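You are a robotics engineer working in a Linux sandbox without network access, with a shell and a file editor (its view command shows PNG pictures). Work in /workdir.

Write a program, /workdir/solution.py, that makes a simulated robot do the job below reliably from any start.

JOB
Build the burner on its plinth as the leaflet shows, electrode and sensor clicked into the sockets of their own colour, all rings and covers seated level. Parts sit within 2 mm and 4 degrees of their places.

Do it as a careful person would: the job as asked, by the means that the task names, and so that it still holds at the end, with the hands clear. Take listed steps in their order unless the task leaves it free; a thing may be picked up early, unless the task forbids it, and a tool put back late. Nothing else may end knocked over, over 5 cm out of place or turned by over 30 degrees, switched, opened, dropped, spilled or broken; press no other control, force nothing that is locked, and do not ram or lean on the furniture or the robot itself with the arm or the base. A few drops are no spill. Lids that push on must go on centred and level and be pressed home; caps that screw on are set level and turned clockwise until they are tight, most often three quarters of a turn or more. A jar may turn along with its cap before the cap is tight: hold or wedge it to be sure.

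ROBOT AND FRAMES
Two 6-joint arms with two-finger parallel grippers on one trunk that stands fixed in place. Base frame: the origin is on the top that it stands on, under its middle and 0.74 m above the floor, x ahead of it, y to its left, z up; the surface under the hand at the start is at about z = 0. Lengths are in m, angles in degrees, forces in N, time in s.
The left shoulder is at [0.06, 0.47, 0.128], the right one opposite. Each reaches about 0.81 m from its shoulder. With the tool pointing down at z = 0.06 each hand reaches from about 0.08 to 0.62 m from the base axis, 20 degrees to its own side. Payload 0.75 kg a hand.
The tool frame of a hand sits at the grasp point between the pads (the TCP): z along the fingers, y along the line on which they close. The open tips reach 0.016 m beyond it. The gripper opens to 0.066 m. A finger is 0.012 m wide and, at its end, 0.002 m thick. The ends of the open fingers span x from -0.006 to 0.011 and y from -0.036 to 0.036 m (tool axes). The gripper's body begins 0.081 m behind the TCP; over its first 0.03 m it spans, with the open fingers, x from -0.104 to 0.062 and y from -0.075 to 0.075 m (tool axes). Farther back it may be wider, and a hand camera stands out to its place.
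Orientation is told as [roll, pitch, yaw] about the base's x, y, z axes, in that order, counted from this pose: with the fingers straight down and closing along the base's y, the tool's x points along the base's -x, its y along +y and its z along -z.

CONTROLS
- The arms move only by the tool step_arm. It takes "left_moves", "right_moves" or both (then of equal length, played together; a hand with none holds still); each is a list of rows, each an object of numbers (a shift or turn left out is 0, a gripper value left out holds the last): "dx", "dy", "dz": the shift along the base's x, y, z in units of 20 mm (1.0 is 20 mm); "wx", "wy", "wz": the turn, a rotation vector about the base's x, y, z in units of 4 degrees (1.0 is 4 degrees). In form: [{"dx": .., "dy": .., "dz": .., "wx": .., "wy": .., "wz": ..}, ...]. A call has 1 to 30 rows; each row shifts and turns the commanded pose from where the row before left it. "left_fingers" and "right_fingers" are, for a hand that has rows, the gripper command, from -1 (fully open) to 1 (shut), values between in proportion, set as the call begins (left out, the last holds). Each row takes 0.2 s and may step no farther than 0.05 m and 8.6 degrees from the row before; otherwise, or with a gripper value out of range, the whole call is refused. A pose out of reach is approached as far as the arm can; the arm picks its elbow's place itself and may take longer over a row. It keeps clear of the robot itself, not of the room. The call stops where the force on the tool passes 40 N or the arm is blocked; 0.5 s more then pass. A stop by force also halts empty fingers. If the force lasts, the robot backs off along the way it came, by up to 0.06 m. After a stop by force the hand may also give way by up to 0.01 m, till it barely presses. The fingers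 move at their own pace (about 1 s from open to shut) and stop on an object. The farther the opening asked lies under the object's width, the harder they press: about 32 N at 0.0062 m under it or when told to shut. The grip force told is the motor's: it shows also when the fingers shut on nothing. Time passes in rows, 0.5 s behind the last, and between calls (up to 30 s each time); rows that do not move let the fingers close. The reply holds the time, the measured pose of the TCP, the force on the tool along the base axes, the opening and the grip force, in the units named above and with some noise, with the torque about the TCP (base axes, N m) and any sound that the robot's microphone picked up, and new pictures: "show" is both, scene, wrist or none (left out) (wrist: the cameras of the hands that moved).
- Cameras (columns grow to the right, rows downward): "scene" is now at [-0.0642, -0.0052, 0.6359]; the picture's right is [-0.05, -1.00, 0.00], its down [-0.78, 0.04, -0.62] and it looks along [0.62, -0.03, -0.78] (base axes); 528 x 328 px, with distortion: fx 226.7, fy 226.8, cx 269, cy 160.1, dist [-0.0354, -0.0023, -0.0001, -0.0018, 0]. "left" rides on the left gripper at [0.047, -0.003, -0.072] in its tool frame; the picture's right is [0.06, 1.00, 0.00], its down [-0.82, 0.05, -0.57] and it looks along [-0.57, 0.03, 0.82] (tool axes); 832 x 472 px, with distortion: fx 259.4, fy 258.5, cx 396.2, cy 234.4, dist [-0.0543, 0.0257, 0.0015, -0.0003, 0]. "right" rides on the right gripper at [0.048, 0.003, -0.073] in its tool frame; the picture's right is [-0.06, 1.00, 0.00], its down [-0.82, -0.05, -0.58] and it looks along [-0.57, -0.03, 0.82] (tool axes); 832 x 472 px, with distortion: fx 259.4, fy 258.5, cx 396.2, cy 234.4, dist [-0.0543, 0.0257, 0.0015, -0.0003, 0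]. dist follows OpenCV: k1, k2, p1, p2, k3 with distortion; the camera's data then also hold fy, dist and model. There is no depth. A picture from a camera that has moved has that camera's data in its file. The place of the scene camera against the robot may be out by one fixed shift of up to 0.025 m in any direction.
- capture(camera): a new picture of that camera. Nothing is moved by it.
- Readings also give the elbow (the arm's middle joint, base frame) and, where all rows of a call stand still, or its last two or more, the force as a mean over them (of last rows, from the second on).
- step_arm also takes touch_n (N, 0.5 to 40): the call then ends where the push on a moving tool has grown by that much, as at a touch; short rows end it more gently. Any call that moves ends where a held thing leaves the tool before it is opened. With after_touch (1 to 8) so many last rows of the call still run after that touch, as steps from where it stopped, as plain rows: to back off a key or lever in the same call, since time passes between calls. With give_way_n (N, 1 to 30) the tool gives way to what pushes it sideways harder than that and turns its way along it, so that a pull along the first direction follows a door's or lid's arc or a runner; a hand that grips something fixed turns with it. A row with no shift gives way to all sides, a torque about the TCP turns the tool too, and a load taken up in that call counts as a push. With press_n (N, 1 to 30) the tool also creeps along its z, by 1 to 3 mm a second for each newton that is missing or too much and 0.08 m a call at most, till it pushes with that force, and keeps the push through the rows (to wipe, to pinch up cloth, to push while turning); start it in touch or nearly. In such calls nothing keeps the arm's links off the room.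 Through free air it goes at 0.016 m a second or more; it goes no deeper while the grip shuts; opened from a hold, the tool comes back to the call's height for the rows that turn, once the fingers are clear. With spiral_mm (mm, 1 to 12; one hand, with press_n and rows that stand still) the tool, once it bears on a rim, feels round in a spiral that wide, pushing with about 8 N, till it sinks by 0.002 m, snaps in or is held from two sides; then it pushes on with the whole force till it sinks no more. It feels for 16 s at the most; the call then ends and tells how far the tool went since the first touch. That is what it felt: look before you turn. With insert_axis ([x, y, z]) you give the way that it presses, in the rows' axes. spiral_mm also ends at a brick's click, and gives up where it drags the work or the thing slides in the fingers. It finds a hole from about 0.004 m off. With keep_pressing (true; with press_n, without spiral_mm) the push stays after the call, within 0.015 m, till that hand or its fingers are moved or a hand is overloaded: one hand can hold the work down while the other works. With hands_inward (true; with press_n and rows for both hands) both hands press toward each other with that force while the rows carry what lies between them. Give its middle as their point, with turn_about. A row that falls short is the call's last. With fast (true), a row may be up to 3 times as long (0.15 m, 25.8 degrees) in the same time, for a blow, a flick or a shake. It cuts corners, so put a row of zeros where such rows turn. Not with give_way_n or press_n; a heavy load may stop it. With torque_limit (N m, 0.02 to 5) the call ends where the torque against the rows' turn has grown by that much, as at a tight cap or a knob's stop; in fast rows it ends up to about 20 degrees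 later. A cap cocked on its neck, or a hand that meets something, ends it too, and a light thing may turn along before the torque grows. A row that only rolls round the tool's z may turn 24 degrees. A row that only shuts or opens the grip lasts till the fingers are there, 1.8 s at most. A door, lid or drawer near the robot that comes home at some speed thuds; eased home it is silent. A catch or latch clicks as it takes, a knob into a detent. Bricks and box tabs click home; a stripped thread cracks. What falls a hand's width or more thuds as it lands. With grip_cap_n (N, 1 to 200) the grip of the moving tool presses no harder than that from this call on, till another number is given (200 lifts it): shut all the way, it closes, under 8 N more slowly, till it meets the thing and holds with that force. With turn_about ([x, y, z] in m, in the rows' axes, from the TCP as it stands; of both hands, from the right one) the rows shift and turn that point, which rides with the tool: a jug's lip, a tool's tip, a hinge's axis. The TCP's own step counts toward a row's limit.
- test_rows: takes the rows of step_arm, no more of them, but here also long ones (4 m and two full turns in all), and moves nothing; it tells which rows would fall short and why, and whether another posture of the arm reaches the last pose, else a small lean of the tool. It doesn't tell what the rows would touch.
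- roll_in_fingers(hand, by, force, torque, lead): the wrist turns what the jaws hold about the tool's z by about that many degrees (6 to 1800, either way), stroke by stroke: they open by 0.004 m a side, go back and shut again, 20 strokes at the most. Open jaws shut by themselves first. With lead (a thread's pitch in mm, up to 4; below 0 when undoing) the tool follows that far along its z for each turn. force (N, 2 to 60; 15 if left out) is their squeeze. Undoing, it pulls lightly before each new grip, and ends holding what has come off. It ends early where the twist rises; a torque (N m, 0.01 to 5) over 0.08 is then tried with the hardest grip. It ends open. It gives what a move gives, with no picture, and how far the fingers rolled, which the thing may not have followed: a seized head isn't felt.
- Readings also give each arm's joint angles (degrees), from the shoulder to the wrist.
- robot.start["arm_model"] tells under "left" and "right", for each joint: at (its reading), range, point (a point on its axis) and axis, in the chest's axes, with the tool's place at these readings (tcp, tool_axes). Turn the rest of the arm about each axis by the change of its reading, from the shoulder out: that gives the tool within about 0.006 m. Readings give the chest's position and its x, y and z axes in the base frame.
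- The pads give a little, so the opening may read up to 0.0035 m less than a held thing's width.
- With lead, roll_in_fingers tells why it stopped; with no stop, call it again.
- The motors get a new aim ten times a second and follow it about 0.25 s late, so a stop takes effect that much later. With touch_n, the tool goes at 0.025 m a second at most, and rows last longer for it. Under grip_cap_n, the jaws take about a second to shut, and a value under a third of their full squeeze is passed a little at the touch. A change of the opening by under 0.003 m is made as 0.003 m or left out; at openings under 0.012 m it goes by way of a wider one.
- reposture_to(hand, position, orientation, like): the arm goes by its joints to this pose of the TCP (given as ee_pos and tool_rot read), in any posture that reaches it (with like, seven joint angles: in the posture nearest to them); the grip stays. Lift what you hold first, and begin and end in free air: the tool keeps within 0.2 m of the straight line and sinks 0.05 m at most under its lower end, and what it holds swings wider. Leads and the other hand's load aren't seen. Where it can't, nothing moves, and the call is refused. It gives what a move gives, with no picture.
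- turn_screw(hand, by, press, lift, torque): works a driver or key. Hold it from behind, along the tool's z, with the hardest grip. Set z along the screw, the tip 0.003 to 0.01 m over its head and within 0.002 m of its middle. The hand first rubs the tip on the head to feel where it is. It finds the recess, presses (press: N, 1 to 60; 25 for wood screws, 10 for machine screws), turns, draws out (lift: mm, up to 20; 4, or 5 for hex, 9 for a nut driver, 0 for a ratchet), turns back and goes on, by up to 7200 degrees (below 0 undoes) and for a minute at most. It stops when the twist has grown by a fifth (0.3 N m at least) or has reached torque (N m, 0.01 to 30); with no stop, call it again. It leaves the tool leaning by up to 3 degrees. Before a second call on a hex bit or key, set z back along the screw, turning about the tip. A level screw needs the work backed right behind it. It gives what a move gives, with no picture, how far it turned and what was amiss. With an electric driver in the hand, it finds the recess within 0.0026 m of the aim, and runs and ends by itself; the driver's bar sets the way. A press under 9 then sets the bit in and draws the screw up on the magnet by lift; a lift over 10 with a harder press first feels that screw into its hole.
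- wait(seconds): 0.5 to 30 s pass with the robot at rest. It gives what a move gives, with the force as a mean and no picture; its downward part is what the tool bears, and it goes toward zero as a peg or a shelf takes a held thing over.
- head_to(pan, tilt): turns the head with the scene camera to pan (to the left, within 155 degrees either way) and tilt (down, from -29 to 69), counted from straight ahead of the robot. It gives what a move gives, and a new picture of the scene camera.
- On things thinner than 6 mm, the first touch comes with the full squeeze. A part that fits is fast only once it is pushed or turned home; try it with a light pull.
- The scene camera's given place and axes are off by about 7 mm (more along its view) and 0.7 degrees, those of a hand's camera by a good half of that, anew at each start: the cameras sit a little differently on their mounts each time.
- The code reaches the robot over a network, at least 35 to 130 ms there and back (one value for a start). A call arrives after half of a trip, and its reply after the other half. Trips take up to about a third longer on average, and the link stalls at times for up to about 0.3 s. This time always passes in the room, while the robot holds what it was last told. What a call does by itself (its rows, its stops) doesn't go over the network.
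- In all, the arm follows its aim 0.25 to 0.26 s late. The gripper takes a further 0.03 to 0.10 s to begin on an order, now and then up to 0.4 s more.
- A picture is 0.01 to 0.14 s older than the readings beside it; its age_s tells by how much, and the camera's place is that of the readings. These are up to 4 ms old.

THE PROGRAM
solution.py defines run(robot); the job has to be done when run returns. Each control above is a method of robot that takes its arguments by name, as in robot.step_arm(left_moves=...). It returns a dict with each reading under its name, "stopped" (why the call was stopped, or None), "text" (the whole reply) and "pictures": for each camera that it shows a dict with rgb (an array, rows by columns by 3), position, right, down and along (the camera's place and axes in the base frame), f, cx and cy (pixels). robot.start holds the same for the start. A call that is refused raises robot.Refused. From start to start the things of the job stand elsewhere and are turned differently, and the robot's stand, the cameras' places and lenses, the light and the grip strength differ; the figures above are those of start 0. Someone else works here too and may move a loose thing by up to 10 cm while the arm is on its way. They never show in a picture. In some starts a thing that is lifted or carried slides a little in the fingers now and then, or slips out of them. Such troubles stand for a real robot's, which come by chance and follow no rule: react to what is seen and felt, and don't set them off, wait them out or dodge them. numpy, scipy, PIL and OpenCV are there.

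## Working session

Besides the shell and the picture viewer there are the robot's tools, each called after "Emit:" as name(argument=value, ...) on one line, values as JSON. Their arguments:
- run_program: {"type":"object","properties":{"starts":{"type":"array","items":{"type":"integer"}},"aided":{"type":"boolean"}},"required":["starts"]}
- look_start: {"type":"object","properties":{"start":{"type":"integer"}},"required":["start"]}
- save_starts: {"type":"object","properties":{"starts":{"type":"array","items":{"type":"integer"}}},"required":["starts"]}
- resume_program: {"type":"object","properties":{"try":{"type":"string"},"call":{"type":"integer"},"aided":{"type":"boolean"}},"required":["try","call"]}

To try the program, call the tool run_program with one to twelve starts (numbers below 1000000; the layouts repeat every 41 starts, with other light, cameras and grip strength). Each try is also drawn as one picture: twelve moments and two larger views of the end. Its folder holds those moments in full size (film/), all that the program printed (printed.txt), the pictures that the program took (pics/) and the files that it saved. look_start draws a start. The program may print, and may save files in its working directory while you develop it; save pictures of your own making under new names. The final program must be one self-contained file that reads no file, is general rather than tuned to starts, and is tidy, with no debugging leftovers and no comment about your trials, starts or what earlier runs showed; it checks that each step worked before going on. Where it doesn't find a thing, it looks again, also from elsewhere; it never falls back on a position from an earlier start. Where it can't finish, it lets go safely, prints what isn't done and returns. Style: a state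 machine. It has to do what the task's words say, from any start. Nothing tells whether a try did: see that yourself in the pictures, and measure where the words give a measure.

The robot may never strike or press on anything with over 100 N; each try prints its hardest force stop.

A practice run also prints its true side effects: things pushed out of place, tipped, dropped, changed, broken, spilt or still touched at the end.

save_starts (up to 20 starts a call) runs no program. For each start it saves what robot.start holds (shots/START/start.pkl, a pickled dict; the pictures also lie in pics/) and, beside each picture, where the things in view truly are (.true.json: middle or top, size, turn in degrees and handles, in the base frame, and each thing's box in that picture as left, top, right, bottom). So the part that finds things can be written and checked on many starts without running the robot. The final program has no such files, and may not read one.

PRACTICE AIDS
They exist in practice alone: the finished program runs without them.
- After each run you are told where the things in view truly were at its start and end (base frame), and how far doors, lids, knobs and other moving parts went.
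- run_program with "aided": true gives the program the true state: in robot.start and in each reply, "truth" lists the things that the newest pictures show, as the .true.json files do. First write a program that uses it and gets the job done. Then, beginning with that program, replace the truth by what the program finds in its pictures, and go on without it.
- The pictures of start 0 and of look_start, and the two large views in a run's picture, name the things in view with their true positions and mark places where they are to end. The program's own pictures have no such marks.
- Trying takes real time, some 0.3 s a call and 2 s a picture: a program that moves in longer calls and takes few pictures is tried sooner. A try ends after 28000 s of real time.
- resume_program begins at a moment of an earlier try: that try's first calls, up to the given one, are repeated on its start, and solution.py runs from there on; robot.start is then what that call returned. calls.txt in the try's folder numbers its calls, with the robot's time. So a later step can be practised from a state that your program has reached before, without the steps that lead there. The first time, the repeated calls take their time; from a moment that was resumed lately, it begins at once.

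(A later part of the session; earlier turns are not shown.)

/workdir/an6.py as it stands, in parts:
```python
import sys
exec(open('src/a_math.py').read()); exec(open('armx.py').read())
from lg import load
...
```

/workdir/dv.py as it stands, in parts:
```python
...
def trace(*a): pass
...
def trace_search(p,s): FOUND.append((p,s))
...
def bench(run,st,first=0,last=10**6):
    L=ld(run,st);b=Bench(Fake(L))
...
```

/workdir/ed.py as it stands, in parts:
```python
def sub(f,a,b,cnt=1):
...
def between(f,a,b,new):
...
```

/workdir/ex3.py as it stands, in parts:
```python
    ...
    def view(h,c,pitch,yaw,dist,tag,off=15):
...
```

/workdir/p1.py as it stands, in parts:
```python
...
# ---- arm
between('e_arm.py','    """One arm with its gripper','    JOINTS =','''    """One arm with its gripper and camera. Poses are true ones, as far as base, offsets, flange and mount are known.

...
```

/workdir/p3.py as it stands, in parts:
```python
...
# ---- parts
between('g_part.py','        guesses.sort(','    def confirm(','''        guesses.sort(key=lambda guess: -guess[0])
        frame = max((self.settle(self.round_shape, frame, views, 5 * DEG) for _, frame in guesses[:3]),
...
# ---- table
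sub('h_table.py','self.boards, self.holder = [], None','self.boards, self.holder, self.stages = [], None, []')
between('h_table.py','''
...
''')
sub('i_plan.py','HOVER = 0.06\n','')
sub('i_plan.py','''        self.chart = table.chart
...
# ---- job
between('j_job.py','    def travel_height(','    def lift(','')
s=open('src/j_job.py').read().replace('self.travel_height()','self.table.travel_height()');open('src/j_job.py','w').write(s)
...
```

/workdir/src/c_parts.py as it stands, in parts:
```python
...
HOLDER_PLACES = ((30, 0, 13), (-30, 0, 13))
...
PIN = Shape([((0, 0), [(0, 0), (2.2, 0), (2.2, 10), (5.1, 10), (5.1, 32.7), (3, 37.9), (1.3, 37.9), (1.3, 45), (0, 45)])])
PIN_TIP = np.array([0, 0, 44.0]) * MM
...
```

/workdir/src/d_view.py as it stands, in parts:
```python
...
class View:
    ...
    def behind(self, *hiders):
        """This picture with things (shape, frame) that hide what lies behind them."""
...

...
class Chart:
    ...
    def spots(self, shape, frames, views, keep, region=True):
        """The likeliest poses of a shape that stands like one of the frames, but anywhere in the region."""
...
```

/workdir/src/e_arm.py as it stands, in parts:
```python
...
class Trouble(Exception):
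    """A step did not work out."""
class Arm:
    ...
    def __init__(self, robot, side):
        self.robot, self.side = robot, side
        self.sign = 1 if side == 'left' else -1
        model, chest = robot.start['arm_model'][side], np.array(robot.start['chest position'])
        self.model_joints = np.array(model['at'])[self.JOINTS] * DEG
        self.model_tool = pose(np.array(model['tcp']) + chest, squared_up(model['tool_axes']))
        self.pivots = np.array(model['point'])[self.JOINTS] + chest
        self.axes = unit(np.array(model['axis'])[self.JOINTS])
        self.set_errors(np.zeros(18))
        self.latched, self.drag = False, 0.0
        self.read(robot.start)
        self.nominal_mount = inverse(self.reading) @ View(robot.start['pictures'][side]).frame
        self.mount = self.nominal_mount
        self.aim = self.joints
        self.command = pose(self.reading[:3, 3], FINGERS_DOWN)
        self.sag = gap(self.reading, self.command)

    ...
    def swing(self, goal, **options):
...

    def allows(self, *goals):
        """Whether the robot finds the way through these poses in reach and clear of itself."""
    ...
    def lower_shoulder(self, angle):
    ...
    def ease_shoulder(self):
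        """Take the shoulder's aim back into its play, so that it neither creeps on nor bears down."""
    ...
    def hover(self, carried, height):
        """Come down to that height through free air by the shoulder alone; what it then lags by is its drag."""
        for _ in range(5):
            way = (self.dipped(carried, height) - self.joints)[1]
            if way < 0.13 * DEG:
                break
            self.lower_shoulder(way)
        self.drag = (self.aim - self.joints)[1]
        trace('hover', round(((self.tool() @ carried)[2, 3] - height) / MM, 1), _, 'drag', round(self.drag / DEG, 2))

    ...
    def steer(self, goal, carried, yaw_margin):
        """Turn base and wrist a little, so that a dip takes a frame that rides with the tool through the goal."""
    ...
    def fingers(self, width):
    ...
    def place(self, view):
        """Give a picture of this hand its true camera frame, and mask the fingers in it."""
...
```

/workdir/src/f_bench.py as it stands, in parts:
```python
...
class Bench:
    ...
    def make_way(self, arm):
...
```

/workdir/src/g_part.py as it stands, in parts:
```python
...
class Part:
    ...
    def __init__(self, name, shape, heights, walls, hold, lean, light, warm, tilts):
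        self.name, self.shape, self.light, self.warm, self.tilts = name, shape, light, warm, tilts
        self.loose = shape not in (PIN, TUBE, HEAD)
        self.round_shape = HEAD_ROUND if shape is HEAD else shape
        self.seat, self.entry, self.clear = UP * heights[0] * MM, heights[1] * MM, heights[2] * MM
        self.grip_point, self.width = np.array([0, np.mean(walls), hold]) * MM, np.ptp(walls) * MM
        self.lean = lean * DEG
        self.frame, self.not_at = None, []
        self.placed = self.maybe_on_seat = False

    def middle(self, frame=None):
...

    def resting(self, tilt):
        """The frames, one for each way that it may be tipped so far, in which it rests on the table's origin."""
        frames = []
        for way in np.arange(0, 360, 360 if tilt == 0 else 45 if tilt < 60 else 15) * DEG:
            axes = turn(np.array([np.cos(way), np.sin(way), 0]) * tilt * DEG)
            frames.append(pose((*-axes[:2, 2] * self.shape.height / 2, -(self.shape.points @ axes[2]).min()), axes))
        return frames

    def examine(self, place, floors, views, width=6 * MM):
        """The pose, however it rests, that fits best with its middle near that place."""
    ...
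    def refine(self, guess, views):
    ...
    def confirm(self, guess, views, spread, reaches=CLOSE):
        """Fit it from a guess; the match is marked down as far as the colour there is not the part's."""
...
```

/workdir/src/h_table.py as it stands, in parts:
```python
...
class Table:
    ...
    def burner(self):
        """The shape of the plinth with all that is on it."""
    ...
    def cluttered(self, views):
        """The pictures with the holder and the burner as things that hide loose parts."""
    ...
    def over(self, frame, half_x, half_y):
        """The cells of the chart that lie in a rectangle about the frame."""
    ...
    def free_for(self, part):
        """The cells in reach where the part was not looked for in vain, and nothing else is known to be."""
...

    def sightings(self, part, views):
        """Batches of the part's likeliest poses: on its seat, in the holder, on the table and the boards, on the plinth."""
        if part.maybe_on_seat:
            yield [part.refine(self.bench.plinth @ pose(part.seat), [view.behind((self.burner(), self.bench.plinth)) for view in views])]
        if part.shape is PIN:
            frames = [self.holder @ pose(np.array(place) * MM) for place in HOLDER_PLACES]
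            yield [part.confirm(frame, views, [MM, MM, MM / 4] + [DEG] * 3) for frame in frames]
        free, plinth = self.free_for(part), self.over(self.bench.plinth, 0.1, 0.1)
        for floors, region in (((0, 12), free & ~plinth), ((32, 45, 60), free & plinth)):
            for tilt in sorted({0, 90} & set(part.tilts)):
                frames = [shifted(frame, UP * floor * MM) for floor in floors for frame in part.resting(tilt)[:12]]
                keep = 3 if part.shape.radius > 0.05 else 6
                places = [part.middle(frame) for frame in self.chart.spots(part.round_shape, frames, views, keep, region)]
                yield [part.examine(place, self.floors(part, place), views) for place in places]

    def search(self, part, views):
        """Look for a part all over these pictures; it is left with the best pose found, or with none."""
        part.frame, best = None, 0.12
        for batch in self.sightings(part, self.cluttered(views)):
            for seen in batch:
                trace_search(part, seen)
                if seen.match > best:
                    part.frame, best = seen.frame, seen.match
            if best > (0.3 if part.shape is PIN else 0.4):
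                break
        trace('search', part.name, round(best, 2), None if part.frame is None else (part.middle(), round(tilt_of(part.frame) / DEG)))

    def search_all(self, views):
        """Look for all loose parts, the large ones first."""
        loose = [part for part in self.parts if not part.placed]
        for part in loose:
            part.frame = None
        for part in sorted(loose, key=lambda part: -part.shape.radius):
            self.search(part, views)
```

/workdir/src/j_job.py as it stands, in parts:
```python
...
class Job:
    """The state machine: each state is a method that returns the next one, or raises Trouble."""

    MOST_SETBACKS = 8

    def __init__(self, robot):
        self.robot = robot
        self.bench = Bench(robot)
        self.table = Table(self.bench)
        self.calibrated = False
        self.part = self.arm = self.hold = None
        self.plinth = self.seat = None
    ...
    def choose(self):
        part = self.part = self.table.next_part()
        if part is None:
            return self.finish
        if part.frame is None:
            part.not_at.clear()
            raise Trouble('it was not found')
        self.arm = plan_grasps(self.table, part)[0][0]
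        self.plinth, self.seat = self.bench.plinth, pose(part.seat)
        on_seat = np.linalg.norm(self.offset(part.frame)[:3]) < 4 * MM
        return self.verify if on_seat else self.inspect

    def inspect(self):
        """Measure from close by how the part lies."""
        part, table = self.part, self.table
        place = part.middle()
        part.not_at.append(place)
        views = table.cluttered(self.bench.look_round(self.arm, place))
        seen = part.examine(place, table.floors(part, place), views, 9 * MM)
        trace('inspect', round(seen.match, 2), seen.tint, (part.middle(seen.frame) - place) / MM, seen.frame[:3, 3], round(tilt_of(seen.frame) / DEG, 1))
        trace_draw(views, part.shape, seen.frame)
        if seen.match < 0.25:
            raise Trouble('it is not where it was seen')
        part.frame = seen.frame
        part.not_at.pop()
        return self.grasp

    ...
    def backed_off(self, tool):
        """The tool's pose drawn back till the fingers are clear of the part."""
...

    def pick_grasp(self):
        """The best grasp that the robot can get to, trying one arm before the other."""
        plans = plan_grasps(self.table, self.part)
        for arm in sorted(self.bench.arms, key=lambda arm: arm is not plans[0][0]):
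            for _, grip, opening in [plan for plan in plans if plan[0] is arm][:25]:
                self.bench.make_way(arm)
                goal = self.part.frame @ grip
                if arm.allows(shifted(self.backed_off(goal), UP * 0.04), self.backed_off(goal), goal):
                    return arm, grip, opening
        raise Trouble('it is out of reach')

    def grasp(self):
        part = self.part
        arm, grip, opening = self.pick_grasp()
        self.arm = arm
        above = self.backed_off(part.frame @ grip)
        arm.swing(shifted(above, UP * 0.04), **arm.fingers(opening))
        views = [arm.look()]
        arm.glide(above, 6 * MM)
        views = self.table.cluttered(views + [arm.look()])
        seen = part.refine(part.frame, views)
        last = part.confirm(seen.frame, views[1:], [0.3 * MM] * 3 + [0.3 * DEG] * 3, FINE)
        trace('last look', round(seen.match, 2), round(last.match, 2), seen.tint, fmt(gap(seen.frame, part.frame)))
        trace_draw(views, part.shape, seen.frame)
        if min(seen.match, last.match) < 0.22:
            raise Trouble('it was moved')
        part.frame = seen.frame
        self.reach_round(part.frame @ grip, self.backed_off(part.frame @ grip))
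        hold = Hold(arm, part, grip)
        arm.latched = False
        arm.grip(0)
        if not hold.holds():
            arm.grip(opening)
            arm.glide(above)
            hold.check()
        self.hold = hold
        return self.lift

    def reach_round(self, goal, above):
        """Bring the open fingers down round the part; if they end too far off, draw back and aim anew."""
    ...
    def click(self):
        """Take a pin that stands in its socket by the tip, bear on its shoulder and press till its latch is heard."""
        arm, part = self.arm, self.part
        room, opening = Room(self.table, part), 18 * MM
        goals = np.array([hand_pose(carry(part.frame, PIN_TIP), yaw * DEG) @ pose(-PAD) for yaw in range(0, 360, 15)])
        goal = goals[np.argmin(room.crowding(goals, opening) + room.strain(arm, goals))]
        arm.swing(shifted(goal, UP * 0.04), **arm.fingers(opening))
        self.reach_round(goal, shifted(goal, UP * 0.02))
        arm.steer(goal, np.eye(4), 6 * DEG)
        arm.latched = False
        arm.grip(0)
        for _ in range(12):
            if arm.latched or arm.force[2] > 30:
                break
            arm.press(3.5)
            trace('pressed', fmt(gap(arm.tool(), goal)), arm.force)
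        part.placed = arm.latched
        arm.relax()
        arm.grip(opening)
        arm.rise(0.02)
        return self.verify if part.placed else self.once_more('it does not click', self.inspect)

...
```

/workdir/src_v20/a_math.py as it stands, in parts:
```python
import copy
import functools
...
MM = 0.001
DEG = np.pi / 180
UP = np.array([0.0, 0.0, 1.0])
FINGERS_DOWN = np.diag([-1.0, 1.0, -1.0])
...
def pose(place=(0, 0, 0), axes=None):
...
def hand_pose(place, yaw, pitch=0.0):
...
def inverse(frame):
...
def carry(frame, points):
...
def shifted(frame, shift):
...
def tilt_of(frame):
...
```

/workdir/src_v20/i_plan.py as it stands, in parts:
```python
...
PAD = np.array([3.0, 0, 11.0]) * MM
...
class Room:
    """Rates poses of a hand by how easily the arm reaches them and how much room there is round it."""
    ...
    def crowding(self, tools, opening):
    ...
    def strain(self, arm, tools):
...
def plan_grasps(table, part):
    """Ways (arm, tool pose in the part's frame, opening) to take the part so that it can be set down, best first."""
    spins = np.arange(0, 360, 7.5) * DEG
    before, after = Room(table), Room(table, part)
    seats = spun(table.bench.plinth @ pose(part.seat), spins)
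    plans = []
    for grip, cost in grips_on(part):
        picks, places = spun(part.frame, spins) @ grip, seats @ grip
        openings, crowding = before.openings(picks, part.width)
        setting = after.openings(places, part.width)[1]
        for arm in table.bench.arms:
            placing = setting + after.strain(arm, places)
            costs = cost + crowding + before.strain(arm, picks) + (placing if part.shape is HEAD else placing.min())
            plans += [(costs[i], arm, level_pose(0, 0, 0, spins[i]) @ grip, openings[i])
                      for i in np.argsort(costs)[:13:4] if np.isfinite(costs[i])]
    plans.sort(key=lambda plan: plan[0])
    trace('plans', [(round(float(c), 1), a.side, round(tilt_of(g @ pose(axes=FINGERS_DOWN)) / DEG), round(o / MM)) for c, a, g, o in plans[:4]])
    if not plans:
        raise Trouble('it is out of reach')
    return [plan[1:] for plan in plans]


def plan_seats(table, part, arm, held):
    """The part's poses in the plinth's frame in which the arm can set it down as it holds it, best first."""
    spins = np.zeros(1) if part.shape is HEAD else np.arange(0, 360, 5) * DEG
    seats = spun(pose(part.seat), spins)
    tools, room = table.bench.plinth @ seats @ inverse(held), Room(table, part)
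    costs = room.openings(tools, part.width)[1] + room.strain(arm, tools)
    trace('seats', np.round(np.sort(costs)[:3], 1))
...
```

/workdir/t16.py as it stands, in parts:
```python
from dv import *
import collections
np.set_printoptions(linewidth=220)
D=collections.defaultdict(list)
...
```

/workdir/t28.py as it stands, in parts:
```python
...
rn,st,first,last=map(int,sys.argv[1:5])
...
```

```bash
cd /workdir && cat t28.py; cat > st.py <<'E'
# stats over runs: st.py 19 20 ...
import sys,glob,re,collections,numpy as np
S=collections.defaultdict(list)
for r in sys.argv[1:]:
    for d in glob.glob(f'runs/{int(r):03d}_start*'):
        name=None
        for l in open(d+'/notes.txt'):
            m=re.search(r'== \w+ (.*)',l)
            if m: name=m.group(1)
            m=re.search(r'search (\w+ \w+) ([\d.]+)',l)
            if m: S[m.group(1),'search'].append(float(m.group(2)))
            m=re.search(r'\d (inspect|verify|hold|plinth) ([\d.]+)',l)
            if m: S[name,m.group(1)].append(float(m.group(2)))
            m=re.search(r'last look ([\d.]+) ([\d.]+)',l)
            if m: S[name,'look2'].append(float(m.group(1)));S[name,'look1'].append(float(m.group(2)))
for k in sorted(S):
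    v=np.sort(S[k]);print(*k,len(v),'low',v[:5],'med',np.median(v).round(2))
E
python3 st.py 19 20 21 22
```

```text
from dv import *
import dv
rn,st,first,last=map(int,sys.argv[1:5])
def trace(*a): print(*[str(x)[:150] for x in a])
dv.trace=trace
b,V,L=bench(rn,st,first,last);tb=Table(b);b.views=V;tb.assign_sockets();t=time.time()
for p in tb.parts[:int(sys.argv[5]) if len(sys.argv)>5 else 0]: p.placed=True
tb.find_plinth(V);tb.find_fixtures(V);tb.search_all(V);print(time.time()-t)
T=truth0(st%41);print({k:v['centre'] for k,v in T.items() if 'board' not in k})
black cover hold 16 low [0.29 0.31 0.36 0.37 0.4 ] med 0.48
black cover inspect 3 low [0.62 0.66 0.7 ] med 0.66
black cover look1 3 low [0.59 0.62 0.77] med 0.62
black cover look2 3 low [0.55 0.62 0.73] med 0.62
black cover plinth 16 low [0.39 0.47 0.49 0.49 0.5 ] med 0.54
black cover search 49 low [0.53 0.53 0.53 0.55 0.55] med 0.65
black cover verify 3 low [0.53 0.53 0.61] med 0.53
black ring hold 15 low [0.34 0.36 0.36 0.36 0.37] med 0.43
black ring inspect 3 low [0.43 0.44 0.45] med 0.44
black ring look1 3 low [0.35 0.37 0.43] med 0.37
black ring look2 3 low [0.4  0.44 0.46] med 0.44
black ring plinth 15 low [0.33 0.4  0.4  0.4  0.4 ] med 0.45
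black ring search 49 low [0.5  0.51 0.52 0.52 0.54] med 0.58
black ring verify 3 low [0.51 0.52 0.52] med 0.52
brass crown hold 15 low [0.46 0.46 0.48 0.49 0.49] med 0.51
brass crown inspect 3 low [0.41 0.42 0.43] med 0.42
brass crown look1 3 low [0.43 0.5  0.51] med 0.5
brass crown look2 3 low [0.43 0.46 0.49] med 0.46
brass crown plinth 15 low [0.37 0.46 0.5  0.5  0.51] med 0.54
brass crown search 49 low [0.45 0.45 0.46 0.46 0.46] med 0.55
brass crown verify 3 low [0.43 0.45 0.47] med 0.45
brass ring hold 19 low [0.22 0.24 0.24 0.26 0.27] med 0.37
brass ring inspect 3 low [0.34 0.38 0.42] med 0.38
brass ring look1 3 low [0.35 0.35 0.45] med 0.35
brass ring look2 3 low [0.36 0.36 0.45] med 0.36
brass ring plinth 19 low [0.39 0.45 0.47 0.47 0.48] med 0.5
brass ring search 49 low [0.4  0.43 0.43 0.44 0.45] med 0.5
brass ring verify 3 low [0.37 0.38 0.41] med 0.38
flame sensor hold 262 low [0.01 0.07 0.1  0.1  0.11] med 0.34
flame sensor inspect 26 low [0.35 0.39 0.39 0.4  0.41] med 0.48
flame sensor look1 27 low [0.31 0.33 0.44 0.44 0.45] med 0.54
flame sensor look2 27 low [0.33 0.37 0.38 0.4  0.43] med 0.52
flame sensor plinth 278 low [0.31 0.48 0.48 0.49 0.49] med 0.59
flame sensor search 44 low [0.31 0.33 0.33 0.34 0.34] med 0.42
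flame sensor verify 25 low [0.36 0.37 0.37 0.38 0.43] med 0.49
mixing tube hold 173 low [0.04 0.07 0.09 0.1  0.1 ] med 0.49
mixing tube inspect 23 low [0.06 0.2  0.21 0.32 0.36] med 0.59
mixing tube look1 21 low [0.14 0.34 0.48 0.5  0.52] med 0.6
mixing tube look2 21 low [0.13 0.35 0.51 0.51 0.52] med 0.58
mixing tube plinth 172 low [0.   0.08 0.18 0.39 0.4 ] med 0.56
mixing tube search 49 low [0.31 0.31 0.32 0.33 0.33] med 0.44
mixing tube verify 18 low [0.51 0.56 0.57 0.59 0.6 ] med 0.68
spark electrode hold 175 low [0.13 0.13 0.13 0.18 0.18] med 0.44
spark electrode inspect 31 low [0.22 0.23 0.31 0.4  0.43] med 0.52
spark electrode look1 29 low [0.13 0.16 0.18 0.25 0.4 ] med 0.5
spark electrode look2 29 low [0.27 0.37 0.41 0.42 0.42] med 0.47
spark electrode plinth 194 low [0.46 0.47 0.49 0.49 0.49] med 0.57
spark electrode search 35 low [0.31 0.32 0.33 0.33 0.34] med 0.39
spark electrode verify 20 low [0.17 0.17 0.18 0.4  0.4 ] med 0.5
spoked head hold 16 low [0.21 0.22 0.22 0.23 0.24] med 0.28
spoked head inspect 3 low [0.51 0.56 0.63] med 0.56
spoked head look1 3 low [0.57 0.62 0.69] med 0.62
spoked head look2 3 low [0.58 0.59 0.66] med 0.59
spoked head plinth 16 low [0.4  0.4  0.43 0.45 0.53] med 0.54
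spoked head search 49 low [0.4  0.41 0.41 0.42 0.43] med 0.52
spoked head verify 3 low [0.44 0.54 0.56] med 0.54
```

```bash
cd /workdir && python3 - <<'E'
from ed import *
sub('e_arm.py','self.latched, self.drag = False, 0.0','self.latched, self.drag = False, self.PLAY[1]')
sub('e_arm.py','''            self.lower_shoulder(way)
        self.drag = (self.aim - self.joints)[1]
''','''            self.lower_shoulder(way)
            self.drag = np.clip((self.aim - self.joints)[1], 0.6 * DEG, 2 * DEG)
''')
sub('g_part.py','self.frame, self.not_at = None, []','self.frame, self.not_at = None, collections.deque(maxlen=3)')
sub('g_part.py','self.placed = self.maybe_on_seat = False','self.carried = self.maybe_on_seat = self.placed = False')
sub('a_math.py','import copy','import collections\nimport copy')
between('h_table.py','    def sightings(','    def search_all(','''    def sightings(self, part, views):
        """Batches of the part's likeliest poses, each with the odds of that kind of place."""
        if part.maybe_on_seat:
            yield 1, [part.refine(self.bench.plinth @ pose(part.seat), [view.behind((self.burner(), self.bench.plinth)) for view in views])]
        if part.shape is PIN:
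            frames = [self.holder @ pose(np.array(place) * MM) for place in HOLDER_PLACES]
            yield 1 if part.carried else 2, [part.confirm(frame, views, [MM, MM, MM / 4] + [DEG] * 3) for frame in frames
                                             if not part.missed_at(part.middle(frame))]
        free, plinth = self.free_for(part), self.over(self.bench.plinth, 0.1, 0.1)
        for floors, region, odds in (((0, 12), free & ~plinth, 1), ((32, 45, 60), free & plinth, 1 if part.carried else 0.7)):
            for tilt in sorted({0, 90} & set(part.tilts)):
                frames = [shifted(frame, UP * floor * MM) for floor in floors for frame in part.resting(tilt)[:12]]
                keep = 3 if part.shape.radius > 0.05 else 6
                places = [part.middle(frame) for frame in self.chart.spots(part.round_shape, frames, views, keep, region)]
                yield odds * (0.8 if tilt else 1), [part.examine(place, self.floors(part, place), views) for place in places]

    def search(self, part, views):
        """Look for a part all over these pictures; it is left with the best pose found, or with none."""
        part.frame, best = None, 0.12
        for odds, batch in self.sightings(part, self.cluttered(views)):
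            for seen in batch:
                trace_search(part, seen)
                if seen.match * odds > best:
                    part.frame, best = seen.frame, seen.match * odds
            if best > 0.36:
                break
        trace('search', part.name, round(best, 2), None if part.frame is None else (part.middle(), round(tilt_of(part.frame) / DEG)))

''')
sub('g_part.py','''    def resting(self''','''    def missed_at(self, place):
        return any(np.linalg.norm((place - other)[:2]) < 0.015 for other in self.not_at)

    def resting(self''')
sub('j_job.py','''        if seen.match < 0.25:
            raise Trouble('it is not where it was seen')''','''        if seen.match < 0.33 - 0.015 * self.setbacks:
            raise Trouble('it is not where it was seen')''')
sub('j_job.py','if min(seen.match, last.match) < 0.22:','if seen.match < 0.22 or last.match < 0.1:')
sub('j_job.py','''        self.hold = hold
''','''        self.hold, part.carried = hold, True
''')
sub('j_job.py','MOST_SETBACKS = 8','MOST_SETBACKS = 10')
between('j_job.py','''        arm, part = self.arm, self.part
        room, opening''','        arm.latched = False\n        arm.grip(0)\n        for','''        part = self.part
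        arm, grip, opening = self.pick_grasp(plan_presses(self.table, part))
        goal = part.frame @ grip
        arm.swing(shifted(goal, UP * 0.04), **arm.fingers(opening))
        self.reach_round(goal, shifted(goal, UP * 0.02))
        arm.ease_shoulder()
        arm.steer(goal, np.eye(4), 6 * DEG)
''')
between('j_job.py','    def pick_grasp(','        above = self.backed_off(part.frame @ grip)','''    def pick_grasp(self, plans):
        """The best of the plans that the robot can get to, trying one arm before the other."""
        for arm in sorted(self.bench.arms, key=lambda arm: arm is not plans[0][0]):
            for _, grip, opening in [plan for plan in plans if plan[0] is arm][:25]:
                self.bench.make_way(arm)
                goal = self.part.frame @ grip
                if arm.allows(shifted(self.backed_off(goal), UP * 0.04), self.backed_off(goal), goal):
                    self.arm = arm
                    return arm, grip, opening
        raise Trouble('it is out of reach')

    def grasp(self):
        part = self.part
        arm, grip, opening = self.pick_grasp(plan_grasps(self.table, part))
''')
between('i_plan.py','''    plans.sort(key''','def plan_seats','''    return ranked(plans)


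def plan_presses(table, part):
    """Ways (arm, tool pose in the part's frame, opening) to take a pin by its tip, best first."""
    room, opening = Room(table, part), 18 * MM
    leans, spins = np.array(list(itertools.product(range(0, 31, 6), range(0, 360, 15)))).T * DEG
    tools = np.array([hand_pose(carry(part.frame, PIN_TIP), spin, -lean) @ pose(-PAD) for lean, spin in zip(leans, spins)])
    costs = room.crowding(tools, opening) + (leans / (7 * DEG)) ** 2
    return ranked([(cost, arm, inverse(part.frame) @ tool, opening)
                   for arm in table.bench.arms for cost, tool in zip(costs + room.strain(arm, tools), tools)])


def ranked(plans):
    plans = sorted((plan for plan in plans if np.isfinite(plan[0])), key=lambda plan: plan[0])
    trace('plans', [(round(float(c), 1), a.side, round(tilt_of(g @ pose(axes=FINGERS_DOWN)) / DEG), round(o / MM)) for c, a, g, o in plans[:4]])
    if not plans:
        raise Trouble('it is out of reach')
    return [plan[1:] for plan in plans]


''')
sub('i_plan.py','''openings[i])
                      for i in np.argsort(costs)[:13:4] if np.isfinite(costs[i])]''','''openings[i]) for i in np.argsort(costs)[:13:4]]''')
E
python3 build.py dev; cat dv.py | head -40
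```

```text
1751 lines
# development helpers on top of the solution's sources
import glob,pickle,json,sys,time,os
def trace(*a): pass
def trace_tint(s,t): s.tint=np.round(t,2)
FOUND=[]
def trace_search(p,s): FOUND.append((p,s))
def trace_draw(*a): pass
def trace_(*a): pass
def trace_view(v): pass
def trace_keep(*a): pass
def trace_spots(f):
    global SPOTS;SPOTS=f
for f in sorted(glob.glob('/workdir/src/*.py')): exec(compile(open(f).read(),f,'exec'))
from lg import load,pics,tile,crop
np.set_printoptions(precision=2,suppress=True,linewidth=170)
def toolT(s,h): return pose(s[h+'_ee_pos'],Rotation.from_euler('xyz',s[h+'_tool_rot'],degrees=True).as_matrix()@FINGERS_DOWN)
def draw(view,items,centre,w,h,sc,gam=.7,rot=True):
    u,v=view.pixels(np.array(centre,float)) if len(centre)==3 else centre
    im=np.ascontiguousarray((255*(crop(view.image,u,v,w,h,sc,False).clip(0,255)/255)**gam).astype(np.uint8))
    for shape,frame in items:
        for a in view.pixels(carry(frame,view.outline(shape,frame)[0])):
            cv2.circle(im,(int((a[0]-u+w/2)*sc*16),int((a[1]-v+h/2)*sc*16)),13,(0,255,255),-1,cv2.LINE_AA,4)
    return im[::-1,::-1] if rot else im
def fmt(g): return str(np.round(g[:3]/MM,1))+str(np.round(g[3:]/DEG,2))
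def truth0(i):
    T={}
    for f in glob.glob(f'/workdir/shots/{i}/pics/*.true.json'):
        for t in json.load(open(f))['things']: T[t['name']]=t
    return T
class Fake:
    def __init__(s,L): s.start=L[0][2]
def views_of(L,arms,first=0,last=10**6):
    V=[]
    for i,(n,k,o) in enumerate(L):
        if n=='step_arm' and o.get('pictures') and first<=i<=last:
            for c,p in o['pictures'].items():
                a=[a for a in arms if a.side==c][0];a.read(o);v=View(p);v.arm,v.joints,v.opening,v.call=a,a.joints,a.opening,i;a.place(v);V.append(v)
    return V
from lg import ld
def bench(run,st,first=0,last=10**6):
```

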